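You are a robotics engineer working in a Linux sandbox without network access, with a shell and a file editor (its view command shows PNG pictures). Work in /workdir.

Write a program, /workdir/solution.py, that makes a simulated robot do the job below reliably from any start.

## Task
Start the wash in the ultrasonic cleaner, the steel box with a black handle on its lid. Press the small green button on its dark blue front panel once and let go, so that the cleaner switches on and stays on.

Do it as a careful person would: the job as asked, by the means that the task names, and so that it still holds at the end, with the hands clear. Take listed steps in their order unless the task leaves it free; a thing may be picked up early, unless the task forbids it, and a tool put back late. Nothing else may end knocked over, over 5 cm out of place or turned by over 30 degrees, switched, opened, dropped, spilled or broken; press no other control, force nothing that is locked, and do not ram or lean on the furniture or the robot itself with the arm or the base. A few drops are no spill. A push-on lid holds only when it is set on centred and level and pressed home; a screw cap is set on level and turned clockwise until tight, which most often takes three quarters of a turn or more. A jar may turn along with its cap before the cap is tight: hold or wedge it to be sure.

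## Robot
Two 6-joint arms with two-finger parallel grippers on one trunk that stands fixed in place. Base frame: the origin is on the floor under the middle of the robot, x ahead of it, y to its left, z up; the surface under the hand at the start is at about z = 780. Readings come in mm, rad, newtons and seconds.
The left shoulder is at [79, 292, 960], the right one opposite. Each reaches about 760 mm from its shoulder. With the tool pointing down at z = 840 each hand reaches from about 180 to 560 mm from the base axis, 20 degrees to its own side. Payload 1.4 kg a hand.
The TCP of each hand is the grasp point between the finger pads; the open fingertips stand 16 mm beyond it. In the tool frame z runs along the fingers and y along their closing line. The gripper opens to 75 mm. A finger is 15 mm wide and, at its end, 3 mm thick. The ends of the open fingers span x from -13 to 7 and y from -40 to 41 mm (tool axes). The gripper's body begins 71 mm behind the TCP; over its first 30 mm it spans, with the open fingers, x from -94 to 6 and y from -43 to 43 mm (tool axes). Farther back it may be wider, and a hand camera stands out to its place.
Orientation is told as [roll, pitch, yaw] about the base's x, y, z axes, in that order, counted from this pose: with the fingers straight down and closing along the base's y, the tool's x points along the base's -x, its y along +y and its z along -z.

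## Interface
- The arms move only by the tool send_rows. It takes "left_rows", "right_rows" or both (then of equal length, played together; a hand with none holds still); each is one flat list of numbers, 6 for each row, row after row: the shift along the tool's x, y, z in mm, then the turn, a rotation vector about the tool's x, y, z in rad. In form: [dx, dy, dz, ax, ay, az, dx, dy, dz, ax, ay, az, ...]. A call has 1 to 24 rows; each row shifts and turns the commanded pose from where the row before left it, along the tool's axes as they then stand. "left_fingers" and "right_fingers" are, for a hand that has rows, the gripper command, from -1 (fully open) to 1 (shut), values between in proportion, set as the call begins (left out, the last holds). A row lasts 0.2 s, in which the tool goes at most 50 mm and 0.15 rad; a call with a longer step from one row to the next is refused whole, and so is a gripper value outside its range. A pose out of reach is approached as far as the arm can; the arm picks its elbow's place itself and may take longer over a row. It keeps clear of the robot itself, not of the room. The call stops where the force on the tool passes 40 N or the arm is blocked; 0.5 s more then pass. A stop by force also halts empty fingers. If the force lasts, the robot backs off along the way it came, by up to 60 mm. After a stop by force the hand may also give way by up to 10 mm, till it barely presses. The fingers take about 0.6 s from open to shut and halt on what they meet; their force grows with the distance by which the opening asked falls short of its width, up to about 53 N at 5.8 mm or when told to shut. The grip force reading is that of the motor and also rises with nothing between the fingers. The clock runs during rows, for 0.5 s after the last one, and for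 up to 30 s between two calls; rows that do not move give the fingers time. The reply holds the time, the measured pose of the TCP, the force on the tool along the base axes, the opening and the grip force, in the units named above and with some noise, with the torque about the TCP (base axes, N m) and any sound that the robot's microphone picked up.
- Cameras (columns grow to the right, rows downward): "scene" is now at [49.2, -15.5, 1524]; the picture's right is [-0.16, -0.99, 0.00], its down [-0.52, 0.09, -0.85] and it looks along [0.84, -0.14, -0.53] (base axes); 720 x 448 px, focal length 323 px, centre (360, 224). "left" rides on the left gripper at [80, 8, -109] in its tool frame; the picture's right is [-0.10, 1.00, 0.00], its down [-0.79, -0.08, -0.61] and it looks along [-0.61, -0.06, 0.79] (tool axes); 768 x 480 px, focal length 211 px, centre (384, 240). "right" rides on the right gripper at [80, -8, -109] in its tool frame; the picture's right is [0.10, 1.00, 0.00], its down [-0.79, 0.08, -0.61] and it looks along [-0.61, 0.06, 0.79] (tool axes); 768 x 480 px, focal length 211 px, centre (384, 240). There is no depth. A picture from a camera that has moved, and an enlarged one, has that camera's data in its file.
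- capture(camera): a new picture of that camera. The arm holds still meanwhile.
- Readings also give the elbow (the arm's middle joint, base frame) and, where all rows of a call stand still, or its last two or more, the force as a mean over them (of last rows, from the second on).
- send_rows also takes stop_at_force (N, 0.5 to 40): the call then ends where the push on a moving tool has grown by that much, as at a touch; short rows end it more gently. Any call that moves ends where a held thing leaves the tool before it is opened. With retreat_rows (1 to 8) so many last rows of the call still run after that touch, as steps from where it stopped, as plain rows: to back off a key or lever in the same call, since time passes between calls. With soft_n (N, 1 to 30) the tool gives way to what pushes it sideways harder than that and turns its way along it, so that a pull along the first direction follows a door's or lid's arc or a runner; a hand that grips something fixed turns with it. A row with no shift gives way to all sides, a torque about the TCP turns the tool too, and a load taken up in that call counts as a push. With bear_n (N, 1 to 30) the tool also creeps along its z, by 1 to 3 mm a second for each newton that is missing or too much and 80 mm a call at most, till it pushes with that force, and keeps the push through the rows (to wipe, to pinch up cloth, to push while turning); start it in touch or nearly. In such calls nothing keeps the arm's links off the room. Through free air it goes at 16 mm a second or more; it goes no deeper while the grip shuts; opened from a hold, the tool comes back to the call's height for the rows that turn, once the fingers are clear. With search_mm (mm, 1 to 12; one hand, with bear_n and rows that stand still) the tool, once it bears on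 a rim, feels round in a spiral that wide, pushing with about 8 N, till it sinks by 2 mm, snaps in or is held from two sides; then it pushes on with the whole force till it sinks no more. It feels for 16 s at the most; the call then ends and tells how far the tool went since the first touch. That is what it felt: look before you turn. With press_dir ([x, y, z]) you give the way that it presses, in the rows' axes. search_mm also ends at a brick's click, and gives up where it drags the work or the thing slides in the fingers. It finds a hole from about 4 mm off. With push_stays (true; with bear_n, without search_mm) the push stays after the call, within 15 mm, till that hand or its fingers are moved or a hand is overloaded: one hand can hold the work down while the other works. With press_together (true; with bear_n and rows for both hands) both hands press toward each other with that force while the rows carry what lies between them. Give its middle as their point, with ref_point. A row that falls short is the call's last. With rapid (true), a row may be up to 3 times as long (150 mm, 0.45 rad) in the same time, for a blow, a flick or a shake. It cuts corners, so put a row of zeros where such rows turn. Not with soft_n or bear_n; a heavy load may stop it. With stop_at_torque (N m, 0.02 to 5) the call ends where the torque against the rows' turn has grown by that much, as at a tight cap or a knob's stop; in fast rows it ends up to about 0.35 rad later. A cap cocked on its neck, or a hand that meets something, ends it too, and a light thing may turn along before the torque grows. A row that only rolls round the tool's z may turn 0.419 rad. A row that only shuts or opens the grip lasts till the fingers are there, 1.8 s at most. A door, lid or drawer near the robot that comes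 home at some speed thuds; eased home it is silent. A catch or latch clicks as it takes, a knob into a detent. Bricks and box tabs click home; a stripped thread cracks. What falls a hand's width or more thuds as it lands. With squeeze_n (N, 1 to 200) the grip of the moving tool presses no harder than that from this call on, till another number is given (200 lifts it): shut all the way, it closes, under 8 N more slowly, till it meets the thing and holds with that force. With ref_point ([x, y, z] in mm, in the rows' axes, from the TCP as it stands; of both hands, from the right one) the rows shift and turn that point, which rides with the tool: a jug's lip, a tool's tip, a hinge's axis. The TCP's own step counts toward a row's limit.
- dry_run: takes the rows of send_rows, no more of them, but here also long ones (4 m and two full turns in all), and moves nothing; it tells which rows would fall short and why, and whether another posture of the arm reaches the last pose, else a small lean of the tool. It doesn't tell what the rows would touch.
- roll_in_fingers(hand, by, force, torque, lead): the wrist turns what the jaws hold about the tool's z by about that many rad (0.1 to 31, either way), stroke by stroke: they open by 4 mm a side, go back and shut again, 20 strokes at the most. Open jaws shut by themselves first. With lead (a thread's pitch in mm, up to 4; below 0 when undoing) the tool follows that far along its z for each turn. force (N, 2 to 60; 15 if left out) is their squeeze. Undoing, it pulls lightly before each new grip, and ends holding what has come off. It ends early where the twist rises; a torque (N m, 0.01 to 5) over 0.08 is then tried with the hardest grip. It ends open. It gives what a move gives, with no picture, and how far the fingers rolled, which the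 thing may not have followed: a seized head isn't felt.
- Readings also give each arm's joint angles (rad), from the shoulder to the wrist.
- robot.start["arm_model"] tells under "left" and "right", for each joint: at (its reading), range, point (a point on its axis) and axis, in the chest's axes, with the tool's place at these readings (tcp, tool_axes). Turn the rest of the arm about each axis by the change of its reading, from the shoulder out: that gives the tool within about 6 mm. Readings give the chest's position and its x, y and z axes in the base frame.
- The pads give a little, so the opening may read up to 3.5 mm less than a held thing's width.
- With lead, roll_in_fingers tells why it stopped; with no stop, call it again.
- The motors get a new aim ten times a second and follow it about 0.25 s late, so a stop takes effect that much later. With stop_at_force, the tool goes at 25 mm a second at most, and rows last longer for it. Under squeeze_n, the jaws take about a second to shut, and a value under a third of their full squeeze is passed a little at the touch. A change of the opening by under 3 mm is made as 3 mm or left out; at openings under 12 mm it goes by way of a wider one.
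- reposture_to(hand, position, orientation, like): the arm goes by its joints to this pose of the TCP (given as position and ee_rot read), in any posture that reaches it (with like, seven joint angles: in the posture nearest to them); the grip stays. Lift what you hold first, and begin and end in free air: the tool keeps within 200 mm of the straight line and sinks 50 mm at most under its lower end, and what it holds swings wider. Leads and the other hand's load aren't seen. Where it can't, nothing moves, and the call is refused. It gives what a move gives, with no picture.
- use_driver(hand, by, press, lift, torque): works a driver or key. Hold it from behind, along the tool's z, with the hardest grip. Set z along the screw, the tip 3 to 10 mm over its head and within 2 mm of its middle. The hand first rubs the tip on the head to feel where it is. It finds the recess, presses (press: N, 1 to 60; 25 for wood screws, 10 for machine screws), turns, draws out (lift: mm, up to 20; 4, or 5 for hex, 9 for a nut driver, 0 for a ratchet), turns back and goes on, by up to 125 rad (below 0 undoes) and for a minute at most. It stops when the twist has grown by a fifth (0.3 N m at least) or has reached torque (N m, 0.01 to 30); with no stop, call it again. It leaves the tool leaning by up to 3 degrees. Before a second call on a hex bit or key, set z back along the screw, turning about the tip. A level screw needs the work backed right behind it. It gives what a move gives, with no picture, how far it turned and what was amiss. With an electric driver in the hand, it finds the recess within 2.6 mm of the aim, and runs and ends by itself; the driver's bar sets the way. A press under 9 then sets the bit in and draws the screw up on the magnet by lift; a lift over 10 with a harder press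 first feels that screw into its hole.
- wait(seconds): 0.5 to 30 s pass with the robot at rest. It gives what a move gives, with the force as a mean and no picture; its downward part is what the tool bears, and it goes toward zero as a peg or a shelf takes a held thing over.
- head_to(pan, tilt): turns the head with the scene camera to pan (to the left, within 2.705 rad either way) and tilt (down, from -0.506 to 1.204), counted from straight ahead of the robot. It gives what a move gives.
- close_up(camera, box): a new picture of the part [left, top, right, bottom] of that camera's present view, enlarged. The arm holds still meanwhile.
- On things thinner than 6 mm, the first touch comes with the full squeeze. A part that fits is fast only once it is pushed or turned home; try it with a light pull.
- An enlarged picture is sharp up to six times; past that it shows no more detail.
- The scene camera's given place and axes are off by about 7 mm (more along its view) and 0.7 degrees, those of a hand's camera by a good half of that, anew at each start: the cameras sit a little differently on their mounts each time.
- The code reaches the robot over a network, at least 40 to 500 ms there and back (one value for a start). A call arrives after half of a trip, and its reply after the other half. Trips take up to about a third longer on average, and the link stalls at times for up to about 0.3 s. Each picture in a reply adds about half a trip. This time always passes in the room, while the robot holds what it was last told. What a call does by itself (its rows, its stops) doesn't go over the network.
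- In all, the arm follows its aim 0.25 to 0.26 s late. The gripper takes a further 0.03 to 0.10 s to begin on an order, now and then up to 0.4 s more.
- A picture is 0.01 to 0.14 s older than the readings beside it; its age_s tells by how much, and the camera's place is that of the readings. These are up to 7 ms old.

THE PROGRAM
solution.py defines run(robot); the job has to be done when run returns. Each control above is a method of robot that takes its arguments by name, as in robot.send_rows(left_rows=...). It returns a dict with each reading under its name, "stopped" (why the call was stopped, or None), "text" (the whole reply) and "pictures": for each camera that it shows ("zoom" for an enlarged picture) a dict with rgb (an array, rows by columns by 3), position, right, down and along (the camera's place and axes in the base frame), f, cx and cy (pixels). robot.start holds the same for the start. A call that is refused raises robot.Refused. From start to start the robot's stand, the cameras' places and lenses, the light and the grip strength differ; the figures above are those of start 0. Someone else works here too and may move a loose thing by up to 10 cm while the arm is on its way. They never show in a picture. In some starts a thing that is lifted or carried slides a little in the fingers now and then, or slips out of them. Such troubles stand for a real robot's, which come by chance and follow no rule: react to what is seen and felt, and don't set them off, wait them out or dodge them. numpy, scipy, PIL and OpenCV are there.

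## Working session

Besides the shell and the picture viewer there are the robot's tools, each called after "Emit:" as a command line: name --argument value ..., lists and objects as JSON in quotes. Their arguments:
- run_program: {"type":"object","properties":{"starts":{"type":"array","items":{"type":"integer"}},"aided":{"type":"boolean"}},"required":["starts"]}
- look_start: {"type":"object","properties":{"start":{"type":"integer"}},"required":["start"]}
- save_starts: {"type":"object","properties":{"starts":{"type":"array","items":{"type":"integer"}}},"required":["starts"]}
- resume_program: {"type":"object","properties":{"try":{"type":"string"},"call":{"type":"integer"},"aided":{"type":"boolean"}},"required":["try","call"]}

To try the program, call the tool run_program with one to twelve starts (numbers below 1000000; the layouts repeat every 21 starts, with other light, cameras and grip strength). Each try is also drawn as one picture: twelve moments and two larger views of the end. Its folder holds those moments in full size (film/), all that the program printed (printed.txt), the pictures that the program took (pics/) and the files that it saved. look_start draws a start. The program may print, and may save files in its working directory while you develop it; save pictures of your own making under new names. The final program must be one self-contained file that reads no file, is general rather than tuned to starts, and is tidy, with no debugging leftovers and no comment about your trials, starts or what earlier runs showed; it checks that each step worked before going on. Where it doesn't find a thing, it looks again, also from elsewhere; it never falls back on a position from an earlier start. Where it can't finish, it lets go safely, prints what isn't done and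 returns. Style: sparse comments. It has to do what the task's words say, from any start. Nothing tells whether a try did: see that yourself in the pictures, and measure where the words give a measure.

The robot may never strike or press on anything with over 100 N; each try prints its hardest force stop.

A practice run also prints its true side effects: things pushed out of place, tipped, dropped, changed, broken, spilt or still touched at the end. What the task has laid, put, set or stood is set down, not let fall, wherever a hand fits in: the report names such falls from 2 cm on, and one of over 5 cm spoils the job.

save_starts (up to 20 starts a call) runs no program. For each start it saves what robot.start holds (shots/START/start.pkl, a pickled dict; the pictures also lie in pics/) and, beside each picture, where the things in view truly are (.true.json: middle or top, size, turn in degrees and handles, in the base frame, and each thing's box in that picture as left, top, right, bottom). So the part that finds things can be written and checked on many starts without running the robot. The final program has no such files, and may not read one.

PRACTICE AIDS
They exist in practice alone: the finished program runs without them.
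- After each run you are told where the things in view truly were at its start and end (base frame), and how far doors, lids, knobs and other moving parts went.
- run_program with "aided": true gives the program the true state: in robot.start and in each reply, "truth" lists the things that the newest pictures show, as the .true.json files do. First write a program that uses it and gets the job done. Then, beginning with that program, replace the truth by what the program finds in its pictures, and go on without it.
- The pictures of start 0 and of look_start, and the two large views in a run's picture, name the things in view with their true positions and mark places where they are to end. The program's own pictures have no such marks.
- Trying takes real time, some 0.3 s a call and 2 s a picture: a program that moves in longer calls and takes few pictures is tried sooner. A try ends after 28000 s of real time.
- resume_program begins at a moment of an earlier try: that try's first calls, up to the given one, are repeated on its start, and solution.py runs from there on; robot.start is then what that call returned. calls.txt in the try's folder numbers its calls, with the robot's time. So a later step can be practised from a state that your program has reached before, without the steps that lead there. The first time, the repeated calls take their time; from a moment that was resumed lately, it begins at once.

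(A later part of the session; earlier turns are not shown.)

View /workdir/dev/sheet0.png

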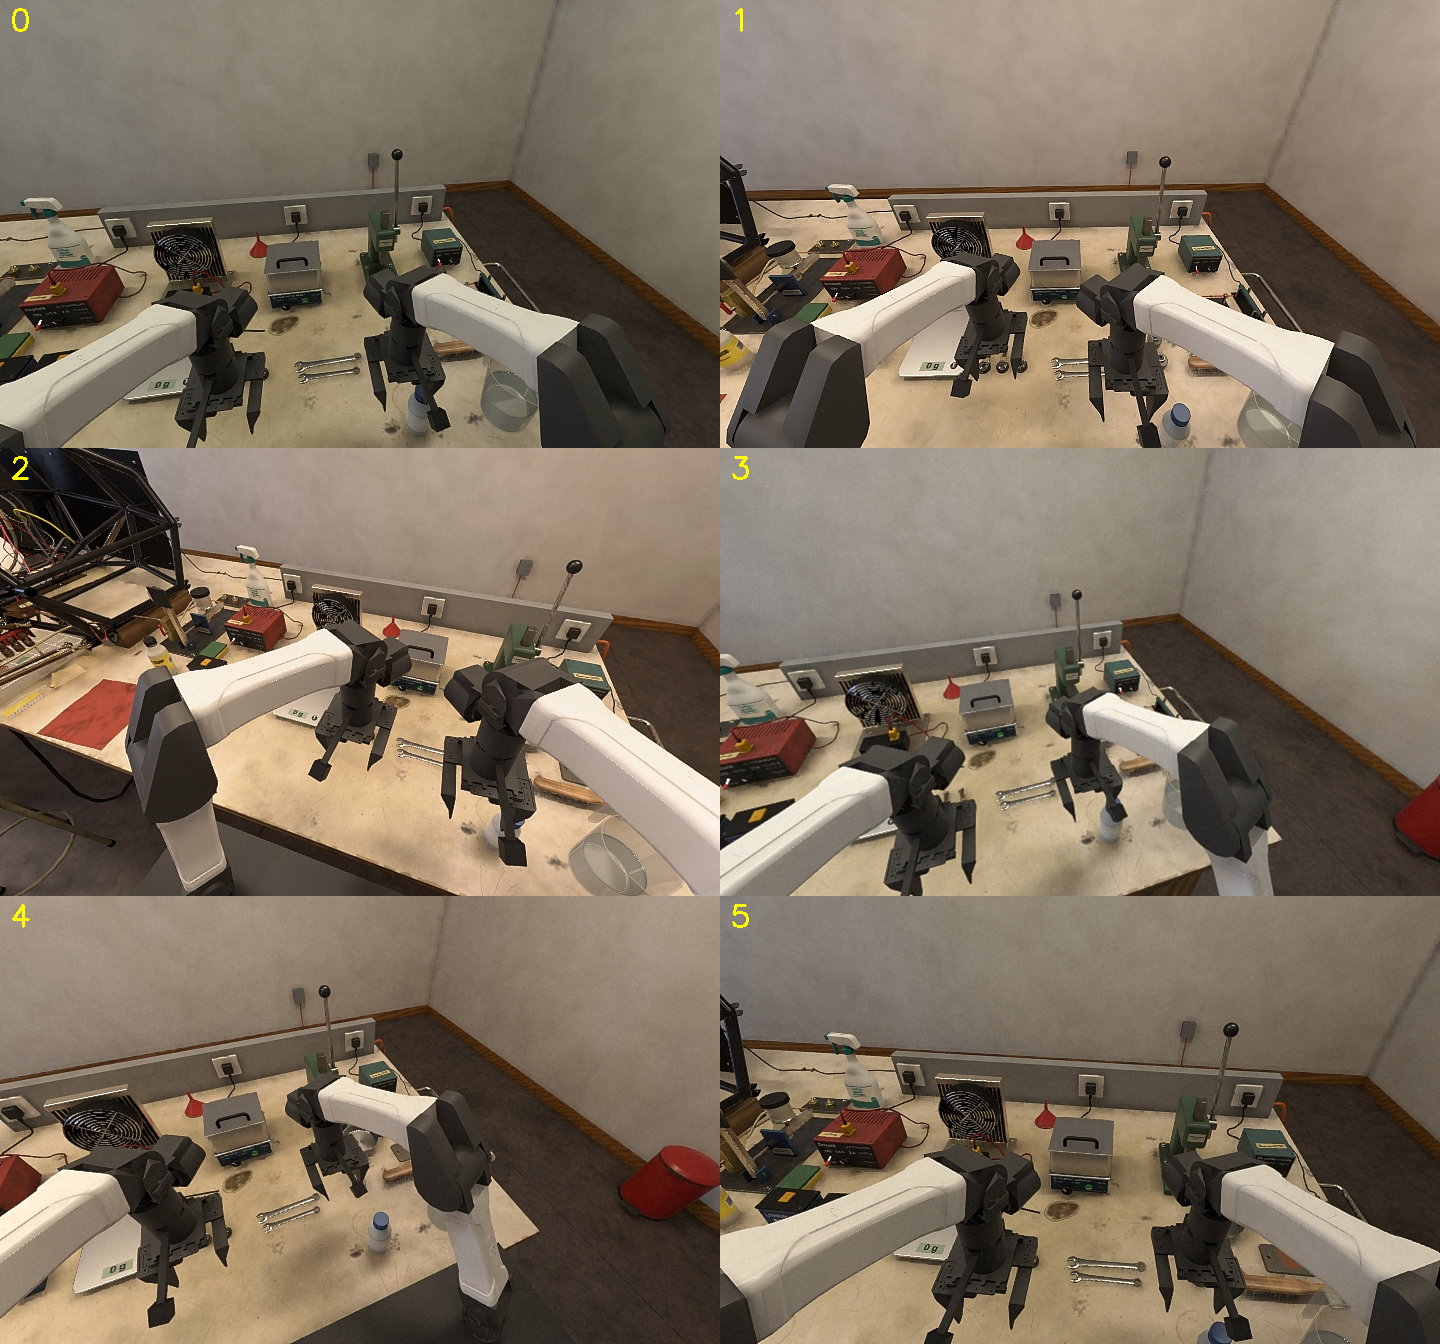

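View /workdir/dev/sheet1.png

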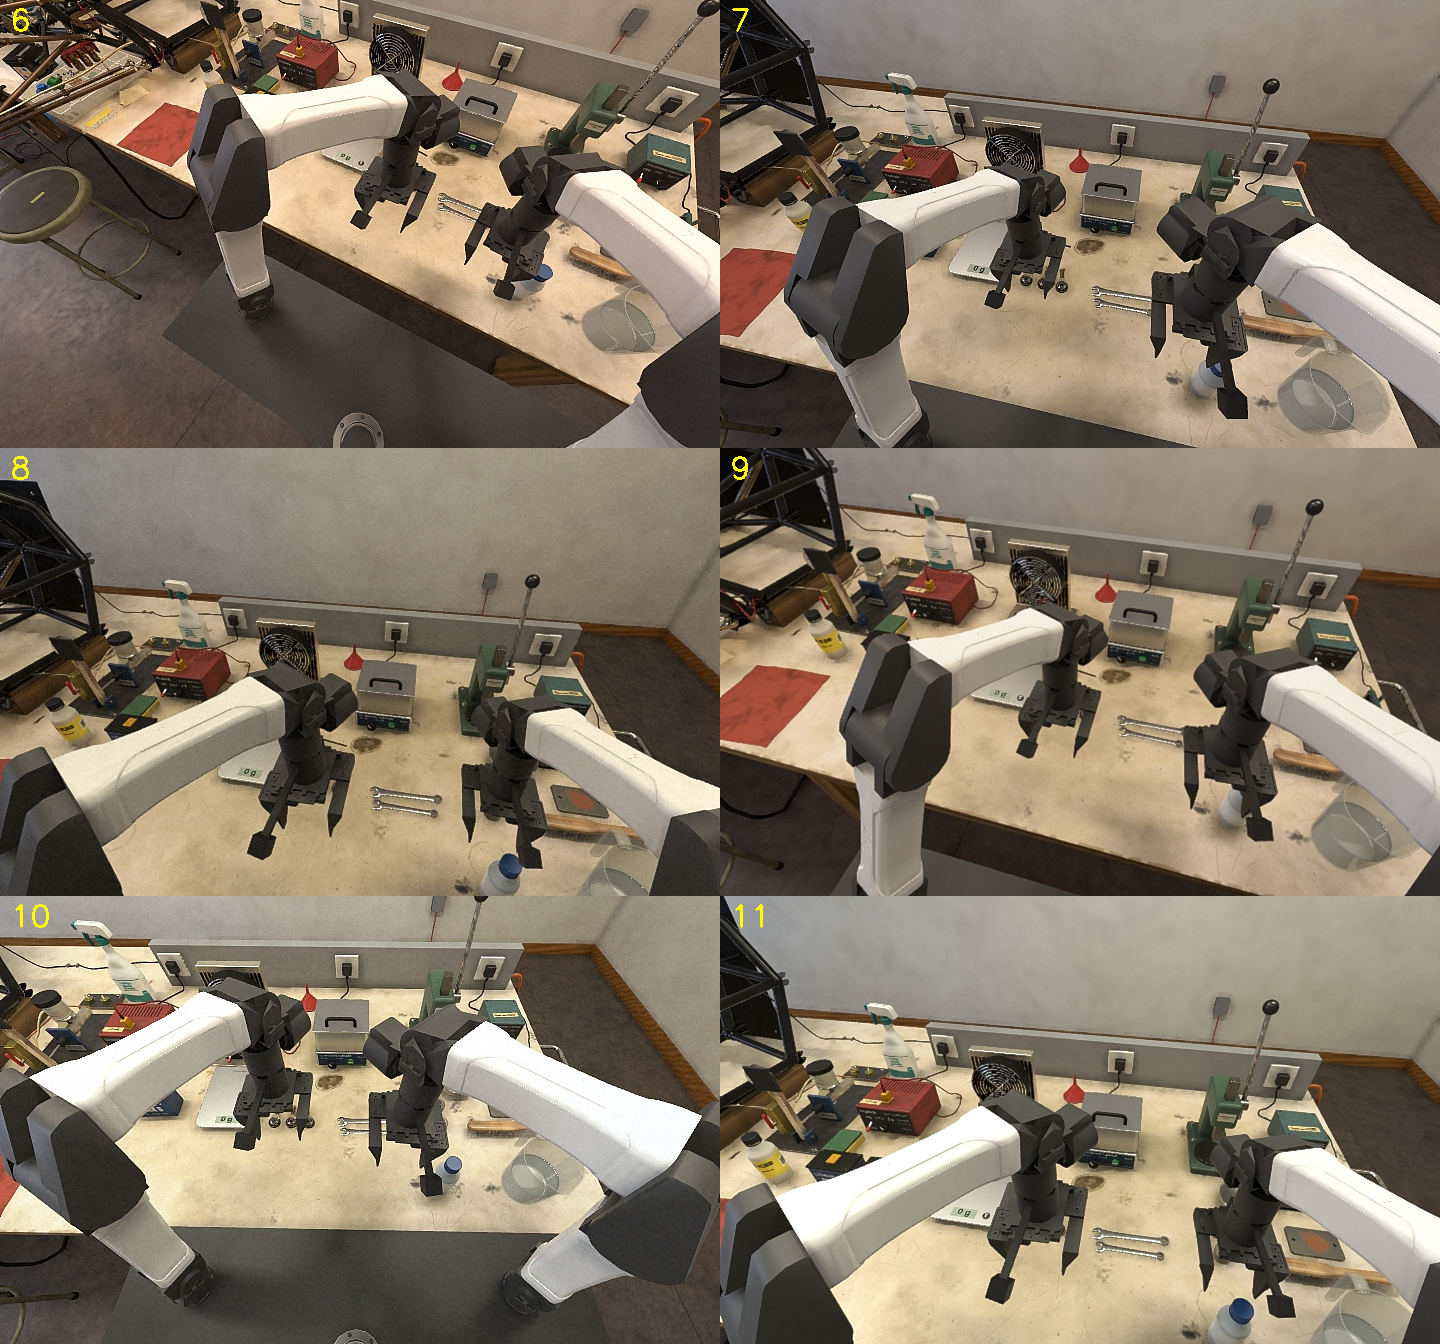

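View /workdir/dev/sheet2.png

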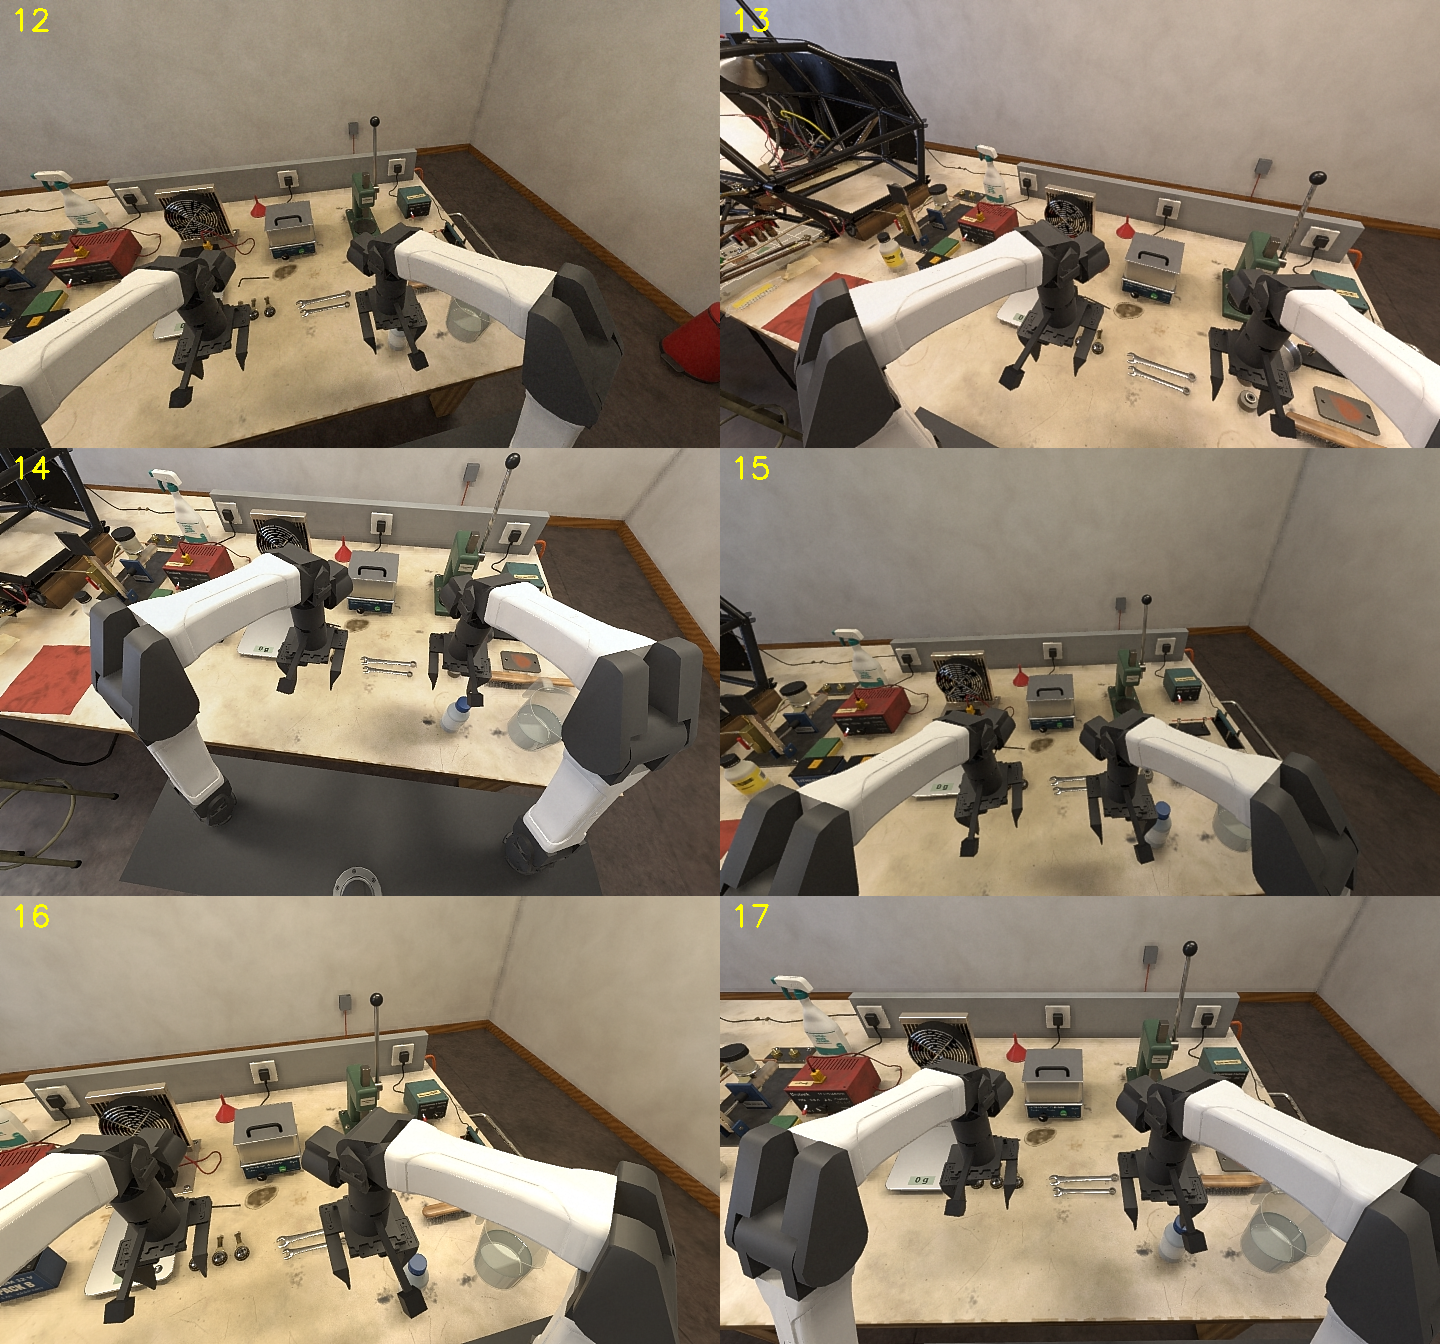

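```bash
cd /workdir; python3 - <<'E'
import json
for s in range(20):
    T={}
    for c in ('scene','left','right'):
        for e in json.load(open(f'shots/{s}/pics/000_{c}.true.json'))['things']:
            T[(e['name'],tuple(e['centre']))]=e
    print(s,[(k[0],k[1]) for k in T if 'clean' in k[0]])
    if s in (0,1,2,3,4,5,6,12):
        print('    ',[(k[0],tuple(int(x) for x in k[1]),T[k].get('size')) for k in T if 'clean' not in k[0]])
E
```

```text
0 [('cleaner start button', (770.0, 34.0, 810.0))]
     [('lid', (390, -200, 903), [34.0, 34.0, 16.0]), ('detergent bottle', (390, -200, 844), [54.0, 54.0, 128.0]), ('first spherical bearing', (560, -220, 805), None), ('bearing cup', (560, -220, 791), [40.0, 38.0, 22.0]), ('rod end', (579, 148, 787), [72.0, 33.0, 16.0]), ('rod end', (579, 193, 787), [72.0, 33.0, 16.0]), ('measuring jug', (405, -400, 852), [173.0, 120.0, 145.0]), ('spanner', (535, -20, 783), [152.0, 25.0, 8.0]), ('rod end', (579, 237, 787), [72.0, 33.0, 16.0]), ('bench scale tare button', (559, 315, 799), None), ('spanner', (570, -20, 784), [174.0, 30.0, 9.0]), ('second spherical bearing', (620, -220, 805), None), ('bearing cup', (620, -220, 791), [40.0, 38.0, 22.0]), ('wire brush', (545, -420, 800), [266.0, 30.0, 40.0]), ('hex key', (690, 200, 782), [95.0, 36.0, 5.0])]
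1 [('cleaner start button', (670.0, 34.0, 810.0)), ('cleaner timer dial', (661.0, 91.0, 804.0))]
     [('lid', (290, -200, 903), [34.0, 34.0, 16.0]), ('detergent bottle', (290, -200, 844), [54.0, 54.0, 128.0]), ('rod end', (479, 148, 787), [72.0, 33.0, 16.0]), ('rod end', (479, 193, 787), [72.0, 33.0, 16.0]), ('rod end', (479, 237, 787), [72.0, 33.0, 16.0]), ('bench scale tare button', (459, 315, 799), None), ('spanner', (435, -20, 783), [152.0, 25.0, 8.0]), ('spanner', (470, -20, 784), [174.0, 30.0, 9.0]), ('first spherical bearing', (460, -220, 805), None), ('hex key', (590, 200, 782), [95.0, 36.0, 5.0]), ('bearing cup', (460, -220, 791), [40.0, 38.0, 22.0]), ('bench scale', (545, 370, 789), [170.0, 220.0, 18.0]), ('second spherical bearing', (520, -220, 805), None), ('bearing cup', (520, -220, 791), [40.0, 38.0, 22.0])]
2 [('cleaner start button', (720.0, 34.0, 810.0))]
     [('lid', (340, -200, 903), [34.0, 34.0, 16.0]), ('detergent bottle', (340, -200, 844), [54.0, 54.0, 128.0]), ('rod end', (529, 148, 787), [72.0, 33.0, 16.0]), ('rod end', (529, 193, 787), [72.0, 33.0, 16.0]), ('spanner', (485, -20, 783), [152.0, 25.0, 8.0]), ('rod end', (529, 237, 787), [72.0, 33.0, 16.0]), ('spanner', (520, -20, 784), [174.0, 30.0, 9.0]), ('bench scale tare button', (509, 315, 799), None), ('first spherical bearing', (510, -220, 805), None), ('measuring jug', (355, -400, 852), [173.0, 120.0, 145.0]), ('bearing cup', (510, -220, 791), [40.0, 38.0, 22.0]), ('second spherical bearing', (570, -220, 805), None), ('bearing cup', (570, -220, 791), [40.0, 38.0, 22.0]), ('hex key', (640, 200, 782), [95.0, 36.0, 5.0]), ('wire brush', (495, -420, 800), [266.0, 30.0, 40.0])]
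3 []
     [('lid', (390, -200, 903), [34.0, 34.0, 16.0]), ('detergent bottle', (390, -200, 844), [54.0, 54.0, 128.0]), ('first spherical bearing', (560, -220, 805), None), ('bearing cup', (560, -220, 791), [40.0, 38.0, 22.0]), ('spanner', (535, -20, 783), [152.0, 25.0, 8.0]), ('measuring jug', (405, -400, 852), [173.0, 120.0, 145.0]), ('spanner', (570, -20, 784), [174.0, 30.0, 9.0]), ('second spherical bearing', (620, -220, 805), None), ('bearing cup', (620, -220, 791), [40.0, 38.0, 22.0]), ('rod end', (579, 148, 787), [72.0, 33.0, 16.0]), ('wire brush', (545, -420, 800), [266.0, 30.0, 40.0]), ('rod end', (579, 193, 787), [72.0, 33.0, 16.0]), ('rod end', (579, 237, 787), [72.0, 33.0, 16.0]), ('bench scale tare button', (559, 315, 799), None), ('steel parts dish', (710, -285, 797), [120.0, 117.0, 34.0]), ('steel mounting plate', (625, -425, 784), [70.0, 110.0, 8.0])]
4 [('cleaner start button', (670.0, 34.0, 810.0))]
     [('lid', (290, -200, 903), [34.0, 34.0, 16.0]), ('detergent bottle', (290, -200, 844), [54.0, 54.0, 128.0]), ('first spherical bearing', (460, -220, 805), None), ('bearing cup', (460, -220, 791), [40.0, 38.0, 22.0]), ('second spherical bearing', (520, -220, 805), None), ('spanner', (435, -20, 783), [152.0, 25.0, 8.0]), ('bearing cup', (520, -220, 791), [40.0, 38.0, 22.0]), ('spanner', (470, -20, 784), [174.0, 30.0, 9.0]), ('rod end', (479, 148, 787), [72.0, 33.0, 16.0]), ('rod end', (479, 193, 787), [72.0, 33.0, 16.0]), ('rod end', (479, 237, 787), [72.0, 33.0, 16.0]), ('measuring jug', (306, -402, 852), [173.0, 120.0, 145.0]), ('wire brush', (445, -420, 800), [266.0, 30.0, 40.0]), ('bench scale tare button', (459, 315, 799), None), ('steel parts dish', (610, -285, 797), [120.0, 117.0, 34.0])]
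5 [('cleaner start button', (720.0, 34.0, 810.0))]
     [('lid', (340, -200, 903), [34.0, 34.0, 16.0]), ('detergent bottle', (340, -200, 844), [54.0, 54.0, 128.0]), ('first spherical bearing', (510, -220, 805), None), ('bearing cup', (510, -220, 791), [40.0, 38.0, 22.0]), ('spanner', (485, -20, 783), [152.0, 25.0, 8.0]), ('second spherical bearing', (570, -220, 805), None), ('spanner', (520, -20, 784), [174.0, 30.0, 9.0]), ('bearing cup', (570, -220, 791), [40.0, 38.0, 22.0]), ('measuring jug', (355, -400, 852), [173.0, 120.0, 145.0]), ('rod end', (529, 148, 787), [72.0, 33.0, 16.0]), ('rod end', (529, 193, 787), [72.0, 33.0, 16.0]), ('rod end', (529, 237, 787), [72.0, 33.0, 16.0]), ('wire brush', (495, -420, 800), [266.0, 30.0, 40.0]), ('bench scale tare button', (509, 315, 799), None), ('steel parts dish', (660, -285, 797), [120.0, 117.0, 34.0])]
6 [('cleaner start button', (770.0, 34.0, 810.0))]
     [('lid', (390, -200, 903), [34.0, 34.0, 16.0]), ('detergent bottle', (390, -200, 844), [54.0, 54.0, 128.0]), ('spanner', (535, -20, 783), [152.0, 25.0, 8.0]), ('spanner', (570, -20, 784), [174.0, 30.0, 9.0]), ('first spherical bearing', (560, -220, 805), None), ('bearing cup', (560, -220, 791), [40.0, 38.0, 22.0]), ('rod end', (579, 148, 787), [72.0, 33.0, 16.0]), ('measuring jug', (405, -400, 852), [173.0, 120.0, 145.0]), ('rod end', (579, 193, 787), [72.0, 33.0, 16.0]), ('rod end', (579, 237, 787), [72.0, 33.0, 16.0]), ('second spherical bearing', (620, -220, 805), None), ('bearing cup', (620, -220, 791), [40.0, 38.0, 22.0]), ('bench scale tare button', (559, 315, 799), None), ('wire brush', (545, -420, 800), [266.0, 30.0, 40.0])]
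7 [('cleaner start button', (670.0, 34.0, 810.0)), ('cleaner timer dial', (661.0, 91.0, 804.0))]
8 [('cleaner start button', (720.0, 34.0, 810.0))]
9 [('cleaner start button', (770.0, 34.0, 810.0))]
10 [('cleaner start button', (670.0, 34.0, 810.0))]
11 [('cleaner start button', (720.0, 34.0, 810.0))]
12 []
     [('lid', (390, -200, 903), [34.0, 34.0, 16.0]), ('detergent bottle', (390, -200, 844), [54.0, 54.0, 128.0]), ('rod end', (579, 193, 787), [72.0, 33.0, 16.0]), ('rod end', (579, 237, 787), [72.0, 33.0, 16.0]), ('rod end', (579, 148, 787), [72.0, 33.0, 16.0]), ('bench scale tare button', (559, 315, 799), None), ('measuring jug', (405, -400, 852), [173.0, 120.0, 145.0]), ('first spherical bearing', (560, -220, 805), None), ('bearing cup', (560, -220, 791), [40.0, 38.0, 22.0]), ('spanner', (535, -20, 783), [152.0, 25.0, 8.0]), ('spanner', (570, -20, 784), [174.0, 30.0, 9.0]), ('second spherical bearing', (620, -220, 805), None), ('bearing cup', (620, -220, 791), [40.0, 38.0, 22.0]), ('wire brush', (545, -420, 800), [266.0, 30.0, 40.0]), ('bench scale', (645, 370, 789), [170.0, 220.0, 18.0]), ('hex key', (690, 200, 782), [95.0, 36.0, 5.0])]
13 [('cleaner start button', (670.0, 34.0, 810.0))]
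14 [('cleaner start button', (720.0, 34.0, 810.0))]
15 [('cleaner start button', (770.0, 34.0, 810.0))]
16 [('cleaner start button', (670.0, 34.0, 810.0))]
17 [('cleaner start button', (720.0, 34.0, 810.0))]
18 [('cleaner start button', (670.0, 34.0, 810.0))]
19 [('cleaner start button', (720.0, 34.0, 810.0))]
```

```bash
cd /workdir; cat > solution.py <<'E'
import numpy as np
def run(robot):
    r=robot.head_to(pan=0.05,tilt=0.8)
    print(r['text']); print(list(r['pictures']))
    r=robot.capture(camera='scene'); p=r['pictures']['scene']
    print(r['text'])
    d=np.array([770,34,830])-p['position']
    u=p['cx']+p['f']*d@p['right']/(d@p['along']); v=p['cy']+p['f']*d@p['down']/(d@p['along'])
    r=robot.close_up(camera='scene',box=[int(u-80),int(v-55),int(u+60),int(v+35)])
    print(r['text']); print({k:(x if k!='rgb' else x.shape) for k,x in r['pictures']['zoom'].items()})
    r=robot.send_rows(left_rows=[0]*6*4,left_fingers=1)
    print(r['text']); print(list(r['pictures']))
    r=robot.capture(camera='left')
    r=robot.close_up(camera='left',box=[284,160,484,300])
    print(r['text']); print({k:(x if k!='rgb' else x.shape) for k,x in r['pictures']['zoom'].items()})
    r=robot.dry_run(left_rows=[0,0,0,0,0.7,0, 0,0,200,0,0,0])
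    print(r)
E
cat > dev/kin.py <<'E'
import numpy as np,pickle
from scipy.spatial.transform import Rotation as Rot
from scipy.optimize import least_squares
def fk(m,q,pts=False):
    R=np.eye(3);t=np.zeros(3);P=[]
    for a,p,q0,qi in zip(m['axis'],m['point'],m['at'],q):
        a=np.array(a);p=np.array(p)
        P.append(R@p+t)
        Ri=Rot.from_rotvec(a*(qi-q0)).as_matrix()
        t=t+R@(p-Ri@p);R=R@Ri
    out=R@np.array(m['tcp'])+t+[0,0,960],R@np.array(m['tool_axes']).T
    return out+(np.array(P)+[0,0,960],) if pts else out
def ik(m,p,Rt,q0=None):
    idx=[0,1,3,4,5,6];lo=np.array(m['range'])[idx,0];hi=np.array(m['range'])[idx,1]
    q=np.array(m['at'] if q0 is None else q0)
    def f(x):
        qq=q.copy();qq[idx]=x
        a,b=fk(m,qq);return np.r_[a-p,200*Rot.from_matrix(b@Rt.T).as_rotvec()]
    s=least_squares(f,np.clip(q[idx],lo+1e-3,hi-1e-3),bounds=(lo,hi));q[idx]=s.x
    return q,np.linalg.norm(s.fun)
R0=np.diag([-1.,1,-1])
def ori(r,p,y): return Rot.from_euler('xyz',[r,p,y]).as_matrix()@R0
if __name__=='__main__':
    d=pickle.load(open('shots/0/start.pkl','rb'))
    np.set_printoptions(precision=2,suppress=True)
    for hand,ys in (('left',(0,-10,-20,-30)),('right',(0,20,30))):
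      m=d['arm_model'][hand]
      for x in (670,770):
        for tilt in (30,40,45,50,55,60,70):
            for yaw in ys:
                R=ori(0,-np.radians(tilt),np.radians(yaw))
                p=np.array([x+5,34,810])-16*R[:,2]
                q,e=ik(m,p,R)
                P=fk(m,q,True)[2]
                print(hand,x,tilt,yaw,q,round(e,1),'reach',round(np.linalg.norm(P[4]-P[1])),'cam',p+R@[80,8,-109])
E
python3 dev/kin.py | grep -E "left 770|left 670 45|right 770 (50|60)"
```

```text
left 670 45 0 [0.48 1.44 0.   0.24 0.73 1.9  0.35] 0.2 reach 516 cam [530.04  42.   841.82]
left 670 45 -10 [0.45 1.27 0.   0.6  0.51 1.76 0.2 ] 0.0 reach 508 cam [533.63  67.05 841.82]
left 670 45 -20 [0.42 1.23 0.   0.68 0.45 1.62 0.05] 0.0 reach 504 cam [541.52  91.1  841.82]
left 670 45 -30 [ 0.39  1.24  0.    0.66  0.46  1.48 -0.1 ] 0.0 reach 505 cam [553.46 113.41 841.82]
left 770 30 0 [0.38 1.48 0.   0.24 0.57 1.74 0.29] 98.7 reach 516 cam [643.22  42.   878.25]
left 770 30 -10 [0.37 1.48 0.   0.24 0.56 1.66 0.15] 96.3 reach 516 cam [646.61  64.76 878.25]
left 770 30 -20 [0.36 1.48 0.   0.24 0.56 1.57 0.01] 95.4 reach 516 cam [653.9   86.59 878.25]
left 770 30 -30 [ 0.34  1.48  0.    0.24  0.56  1.49 -0.14] 96.2 reach 516 cam [664.87 106.82 878.25]
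left 770 40 0 [0.39 1.5  0.   0.24 0.48 1.8  0.27] 74.2 reach 516 cam [633.37  42.   854.33]
left 770 40 -10 [0.38 1.5  0.   0.24 0.47 1.69 0.14] 70.5 reach 516 cam [636.91  66.47 854.33]
left 770 40 -20 [0.36 1.5  0.   0.24 0.47 1.58 0.01] 69.2 reach 516 cam [644.65  89.96 854.33]
left 770 40 -30 [ 0.34  1.5   0.    0.24  0.47  1.46 -0.12] 70.4 reach 516 cam [656.34 111.74 854.33]
left 770 45 0 [0.4  1.51 0.   0.24 0.43 1.83 0.25] 62.4 reach 516 cam [630.04  42.   841.82]
left 770 45 -10 [0.38 1.51 0.   0.24 0.42 1.7  0.13] 58.1 reach 516 cam [633.63  67.05 841.82]
left 770 45 -20 [0.36 1.51 0.   0.24 0.41 1.58 0.01] 56.6 reach 516 cam [641.52  91.1  841.82]
left 770 45 -30 [ 0.33  1.51  0.    0.24  0.42  1.45 -0.12] 57.9 reach 516 cam [653.46 113.41 841.82]
left 770 50 0 [0.41 1.53 0.   0.24 0.37 1.85 0.24] 51.0 reach 516 cam [627.82  42.   829.06]
left 770 50 -10 [0.38 1.53 0.   0.24 0.36 1.72 0.12] 46.1 reach 516 cam [631.45  67.44 829.06]
left 770 50 -20 [0.36 1.53 0.   0.24 0.36 1.58 0.  ] 44.3 reach 516 cam [639.43  91.86 829.06]
left 770 50 -30 [ 0.33  1.53  0.    0.24  0.36  1.44 -0.11] 45.8 reach 516 cam [651.54 114.52 829.06]
left 770 55 0 [0.42 1.55 0.   0.24 0.31 1.88 0.22] 40.1 reach 516 cam [626.72  42.   816.16]
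left 770 55 -10 [0.39 1.54 0.   0.24 0.3  1.73 0.11] 34.5 reach 516 cam [630.36  67.63 816.16]
left 770 55 -20 [0.36 1.54 0.   0.24 0.3  1.58 0.  ] 32.5 reach 516 cam [638.4   92.23 816.16]
left 770 55 -30 [ 0.33  1.54  0.    0.24  0.3   1.42 -0.1 ] 34.2 reach 516 cam [650.59 115.07 816.16]
left 770 60 0 [0.43 1.57 0.   0.24 0.24 1.91 0.2 ] 29.8 reach 516 cam [626.75  42.   803.22]
left 770 60 -10 [0.39 1.56 0.   0.24 0.23 1.75 0.1 ] 23.5 reach 516 cam [630.39  67.62 803.22]
left 770 60 -20 [0.36 1.56 0.   0.24 0.23 1.58 0.  ] 21.2 reach 516 cam [638.42  92.22 803.22]
left 770 60 -30 [ 0.32  1.56  0.    0.24  0.23  1.41 -0.09] 23.2 reach 516 cam [650.61 115.05 803.22]
left 770 70 0 [0.44 1.62 0.   0.24 0.07 1.97 0.15] 11.8 reach 516 cam [630.18  42.   777.58]
left 770 70 -10 [0.4  1.61 0.   0.24 0.06 1.78 0.08] 3.9 reach 516 cam [633.77  67.03 777.58]
left 770 70 -20 [0.36 1.61 0.   0.24 0.07 1.58 0.  ] 1.0 reach 516 cam [641.65  91.05 777.58]
left 770 70 -30 [ 0.31  1.61  0.    0.24  0.06  1.38 -0.07] 3.5 reach 516 cam [653.58 113.34 777.58]
right 770 50 0 [0.5  1.55 0.   0.24 0.3  1.9  0.28] 74.3 reach 516 cam [627.82  42.   829.06]
right 770 50 20 [0.45 1.55 0.   0.24 0.28 1.64 0.06] 65.1 reach 516 cam [633.96  -8.82 829.06]
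right 770 50 30 [ 0.42  1.55  0.    0.24  0.28  1.5  -0.05] 65.1 reach 516 cam [643.54 -32.66 829.06]
right 770 60 0 [0.51 1.59 0.   0.24 0.17 1.96 0.23] 55.0 reach 516 cam [626.75  42.   803.22]
right 770 60 20 [0.45 1.58 0.   0.24 0.15 1.65 0.05] 43.3 reach 516 cam [632.95  -9.19 803.22]
right 770 60 30 [ 0.42  1.58  0.    0.24  0.15  1.49 -0.05] 43.3 reach 516 cam [642.61 -33.2  803.22]
```

Emit:
run_program --starts '[0]' --aided true

```text
start 0: the program ran to its end; ended at 4 s after 7 calls; force stops 0; side effects: none; picture: runs/002_start0/film.png
truly, at the start (base frame, mm): cleaner start button middle [770.0, 34.0, 810.0], slid to -0.0 (shut 0.0, open 3.0); lid middle [390.0, -200.0, 903.0], turned 0.0 degrees; detergent bottle middle [390.0, -200.0, 844.0], turned 0.0 degrees; first spherical bearing middle [560.0, -220.0, 805.0], slid to 0.0 (shut 0.0, open 9.0); bearing cup middle [560.0, -220.0, 791.0], turned 0.0 degrees; rod end middle [579.0, 148.0, 787.0], turned 12.0 degrees; rod end middle [579.0, 193.0, 787.0], turned 2.0 degrees; measuring jug middle [405.0, -400.0, 852.0], turned 0.0 degrees; spanner middle [535.0, -20.0, 783.0], turned 90.0 degrees; rod end middle [579.0, 237.0, 787.0], turned -8.0 degrees; bench scale tare button middle [559.0, 315.0, 799.0], slid to -0.0 (shut 0.0, open 2.0); spanner middle [570.0, -20.0, 784.0], turned 92.0 degrees; second spherical bearing middle [620.0, -220.0, 805.0], slid to 0.0 (shut 0.0, open 9.0); bearing cup middle [620.0, -220.0, 791.0], turned 0.0 degrees; wire brush middle [545.0, -420.0, 800.0], turned 90.0 degrees; hex key middle [690.0, 200.0, 782.0], turned 80.0 degrees
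truly, at the end (base frame, mm): lid middle [390.0, -200.0, 903.0], turned 0.0 degrees; detergent bottle middle [390.0, -200.0, 844.0], turned 0.0 degrees; first spherical bearing middle [560.0, -220.0, 805.0], slid to 0.0 (shut 0.0, open 9.0); bearing cup middle [560.0, -220.0, 791.0], turned 0.0 degrees; rod end middle [579.0, 148.0, 787.0], turned 12.0 degrees; rod end middle [579.0, 193.0, 787.0], turned 2.0 degrees; measuring jug middle [405.0, -400.0, 852.0], turned 0.0 degrees; spanner middle [535.0, -20.0, 783.0], turned 90.0 degrees; rod end middle [579.0, 237.0, 787.0], turned -8.0 degrees; bench scale tare button middle [559.0, 315.0, 799.0], slid to -0.0 (shut 0.0, open 2.0); spanner middle [570.0, -20.0, 784.0], turned 92.0 degrees; second spherical bearing middle [620.0, -220.0, 805.0], slid to 0.0 (shut 0.0, open 9.0); bearing cup middle [620.0, -220.0, 791.0], turned 0.0 degrees; wire brush middle [545.0, -420.0, 800.0], turned 90.0 degrees; hex key middle [690.0, 200.0, 782.0], turned 80.0 degrees; bench scale middle [645.0, 370.0, 789.0], turned -90.0 degrees
truly, parts that move: cleaner start button slides from 0 (shut) to 3 (open) mm: -0 at the start, -0 to -0 on the way, -0 at the end; first spherical bearing slides from 0 (shut) to 9 (open) mm: 0 at the start, 0 to 0 on the way, 0 at the end; bench scale tare button slides from 0 (shut) to 2 (open) mm: -0 at the start, -0 to -0 on the way, -0 at the end; second spherical bearing slides from 0 (shut) to 9 (open) mm: 0 at the start, 0 to 0 on the way, 0 at the end
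': [{'name': 'lid', 'centre': [390.0, -200.0, 903.0], 'size': [34.0, 34.0, 16.0], 'yaw': 0.0, 'tilt': 0, 'foot_top_z': [895.0, 911.0]}, {'name': 'detergent bottle', 'centre': [390.0, -200.0, 844.0], 'size': [54.0, 54.0, 128.0], 'yaw': 0.0, 'tilt': 0, 'foot_top_z': [780.0, 908.0]}, {'name': 'first spherical bearing', 'centre': [560.0, -220.0, 805.0], 'moves': 'slides', 'axis': [0.0, 0.0, -1.0], 'now': 0.0, 'shut_open': [0.0, 9.0]}, {'name': 'bearing cup', 'centre': [560.0, -220.0, 791.0], 'size': [40.0, 38.0, 22.0], 'yaw': 0.0, 'tilt': 0, 'foot_top_z': [780.0, 802.0]}, {'name': 'rod end', 'centre': [579.0, 148.0, 787.0], 'size': [72.0, 33.0, 16.0], 'yaw': 12.0, 'tilt': 2, 'foot_top_z': [778.0, 796.0]}, {'name': 'rod end', 'centre': [579.0, 193.0, 787.0], 'size': [72.0, 33.0, 16.0], 'yaw': 2.0, 'tilt': 2, 'foot_top_z': [778.0, 796.0]}, {'name': 'measuring jug', 'centre': [405.0, -400.0, 852.0], 'size': [173.0, 120.0, 145.0], 'yaw': 0.0, 'tilt': 0, 'foot_top_z': [780.0, 925.0], 'handles': [[485.0, -400.0, 860.0]]}, {'name': 'spanner', 'centre': [535.0, -20.0, 783.0], 'size': [152.0, 25.0, 8.0], 'yaw': 90.0, 'tilt': 1, 'foot_top_z': [778.0, 788.0], 'handles': [[536.0, -19.0, 783.0]]}, {'name': 'rod end', 'centre': [579.0, 237.0, 787.0], 'size': [72.0, 33.0, 16.0], 'yaw': -8.0, 'tilt': 2, 'foot_top_z': [778.0, 796.0]}, {'name': 'bench scale tare button', 'centre': [559.0, 315.0, 799.0], 'handles': [[559.0, 315.0, 801.0]], 'moves': 'slides', 'axis': [0.0, 0.0, -1.0], 'now': -0.0, 'shut_open': [0.0, 2.0]}, {'name': 'spanner', 'centre': [570.0, -20.0, 784.0], 'size': [174.0, 30.0, 9.0], 'yaw': 92.0, 'tilt': 1, 'foot_top_z': [778.0, 789.0], 'handles': [[571.0, -19.0, 784.0]]}, {'name': 'second spherical bearing', 'centre': [620.0, -220.0, 805.0], 'moves': 'slides', 'axis': [0.0,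 0.0, -1.0], 'now': 0.0, 'shut_open': [0.0, 9.0]}, {'name': 'bearing cup', 'centre': [620.0, -220.0, 791.0], 'size': [40.0, 38.0, 22.0], 'yaw': 0.0, 'tilt': 0, 'foot_top_z': [780.0, 802.0]}, {'name': 'wire brush', 'centre': [545.0, -420.0, 800.0], 'size': [266.0, 30.0, 40.0], 'yaw': 90.0, 'tilt': 0, 'foot_top_z': [780.0, 820.0], 'handles': [[545.0, -496.0, 813.0]]}, {'name': 'hex key', 'centre': [690.0, 200.0, 782.0], 'size': [95.0, 36.0, 5.0], 'yaw': 80.0, 'tilt': 0, 'foot_top_z': [780.0, 785.0], 'handles': [[703.0, 188.0, 782.0]]}, {'name': 'bench scale', 'centre': [645.0, 370.0, 789.0], 'size': [170.0, 220.0, 18.0], 'yaw': -90.0, 'tilt': 0, 'foot_top_z': [780.0, 798.0]}], 'pictures': {}}
```

```bash
cd /workdir; ls -R runs; cut -c1-500 runs/002_start0/printed.txt; cat runs/002_start0/calls.txt
```

```text
runs:
002_start0

runs/002_start0:
calls.txt
film
film.png
pics
printed.txt
solution.py

runs/002_start0/film:
00_0s.png
01_0s.png
02_0s.png
03_1s.png
04_1s.png
05_1s.png
06_1s.png
07_1s.png
08_1s.png
09_4s.png
10_4s.png
11_4s.png

runs/002_start0/pics:
000_left.json
000_left.png
000_right.json
000_right.png
000_scene.json
000_scene.png
002_scene.json
002_scene.png
003_zoom.json
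003_zoom.png
005_left.json
005_left.png
006_zoom.json
006_zoom.png
time: 1.2
left_position: [357.9, 162.0, 940.3]
left_ee_rot: [0.012, 0.008, -0.002]
left_force: [0.7, 0.1, 0.7]
left_moment: [-0.01, 0.0, -0.04]
left_gripper_width: 74.9
left_grip_force: 0.0
left_joint angles: [0.386, 0.391, 0.0, 1.515, 1.248, 1.578, 0.384]
left_elbow: [172.2, 253.9, 1204.0]
right_position: [359.2, -157.6, 940.9]
right_ee_rot: [0.0, 0.012, 0.002]
right_force: [0.4, -0.6, 0.1]
right_moment: [0.0, 0.04, 0.01]
right_gripper_width: 74.9
right_grip_force: 0.1
right_joint angles: [0.393, 0.401, 0.0, 1.499, 1.253, 1.567, 0.391]
right_elbow: [174.0, -253.1, 1202.9]
chest position: [-0.1, -0.0, 960.0]
chest axes: [[1.0, 0.0, 0.0], [0.0, 1.0, 0.0], [0.0, 0.0, 1.0]]
head pan, tilt: [0.049, 0.799]
[]
taken
4.98 times; it has an f, cx and cy of its own
{'position': array([  40.3,    4.2, 1502. ]), 'right': array([ 0.0489, -0.9988,  0.    ]), 'down': array([-0.7165, -0.0351, -0.6967]), 'along': array([ 0.6959,  0.0341, -0.7174]), 'f': 1610.0, 'cx': 404.8, 'cy': 368.4, 'age_s': 0.079, 'rgb': (448, 720, 3)}
time: 3.3
left_position: [357.9, 162.1, 940.3]
left_ee_rot: [0.012, 0.008, -0.002]
left_force: [-0.5, 1.0, 0.0]
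left_mean force: [-0.1, 0.22, 0.01]
left_moment: [0.03, 0.02, -0.03]
left_gripper_width: 0.0
left_grip_force: 40.7
left_joint angles: [0.386, 0.391, 0.0, 1.513, 1.248, 1.578, 0.384]
left_elbow: [171.9, 255.0, 1204.0]
right_position: [359.2, -157.6, 940.9]
right_ee_rot: [0.0, 0.012, 0.002]
right_force: [-0.6, -0.1, 0.6]
right_mean force: [-0.13, -0.21, -0.13]
right_moment: [-0.01, -0.02, -0.02]
right_gripper_width: 74.9
right_grip_force: 0.2
right_joint angles: [0.393, 0.401, 0.0, 1.499, 1.253, 1.567, 0.391]
right_elbow: [174.0, -253.1, 1202.9]
left joints allow a turn about the tool's z of: [2.618, -1.745]
chest position: [-0.1, -0.0, 960.0]
chest axes: [[1.0, 0.0, 0.0], [0.0, 1.0, 0.0], [0.0, 0.0, 1.0]]
head pan, tilt: [0.049, 0.799]
[]
3.43 times; it has an f, cx and cy of its own
{'position': array([ 279.6,  169.4, 1050.9]), 'right': array([0.0997, 0.995 , 0.0093]), 'down': array([ 0.7917, -0.085 ,  0.605 ]), 'along': array([ 0.6028, -0.0529, -0.7961]), 'f': 724.9, 'cx': 384.0, 'cy': 274.3, 'age_s': 0.08, 'rgb': (480, 768, 3)}
{'stopped': None, 'text': 'left hand would fall short: row 1, 2 (row 1: joint 4 at its end (1 is at the shoulder); short by 2.0 mm and 0.436 rad; another posture of the arm reaches the last pose)', 'left hand would fall short': 'row 1, 2 (row 1: joint 4 at its end (1 is at the shoulder); short by 2.0 mm and 0.436 rad; another posture of the arm reaches the last pose)', 'truth': [{'name': 'lid', 'centre': [390.0, -200.0, 903.0], 'size': [34.0, 34.0, 16.0], 'yaw': 0.0, 'tilt': 0, 'foot_top_z': [89
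1 1.2 s head_to
2 1.3 s capture
3 1.5 s close_up
4 3.3 s send_rows
5 3.4 s capture
6 3.4 s close_up
7 3.5 s dry_run
```

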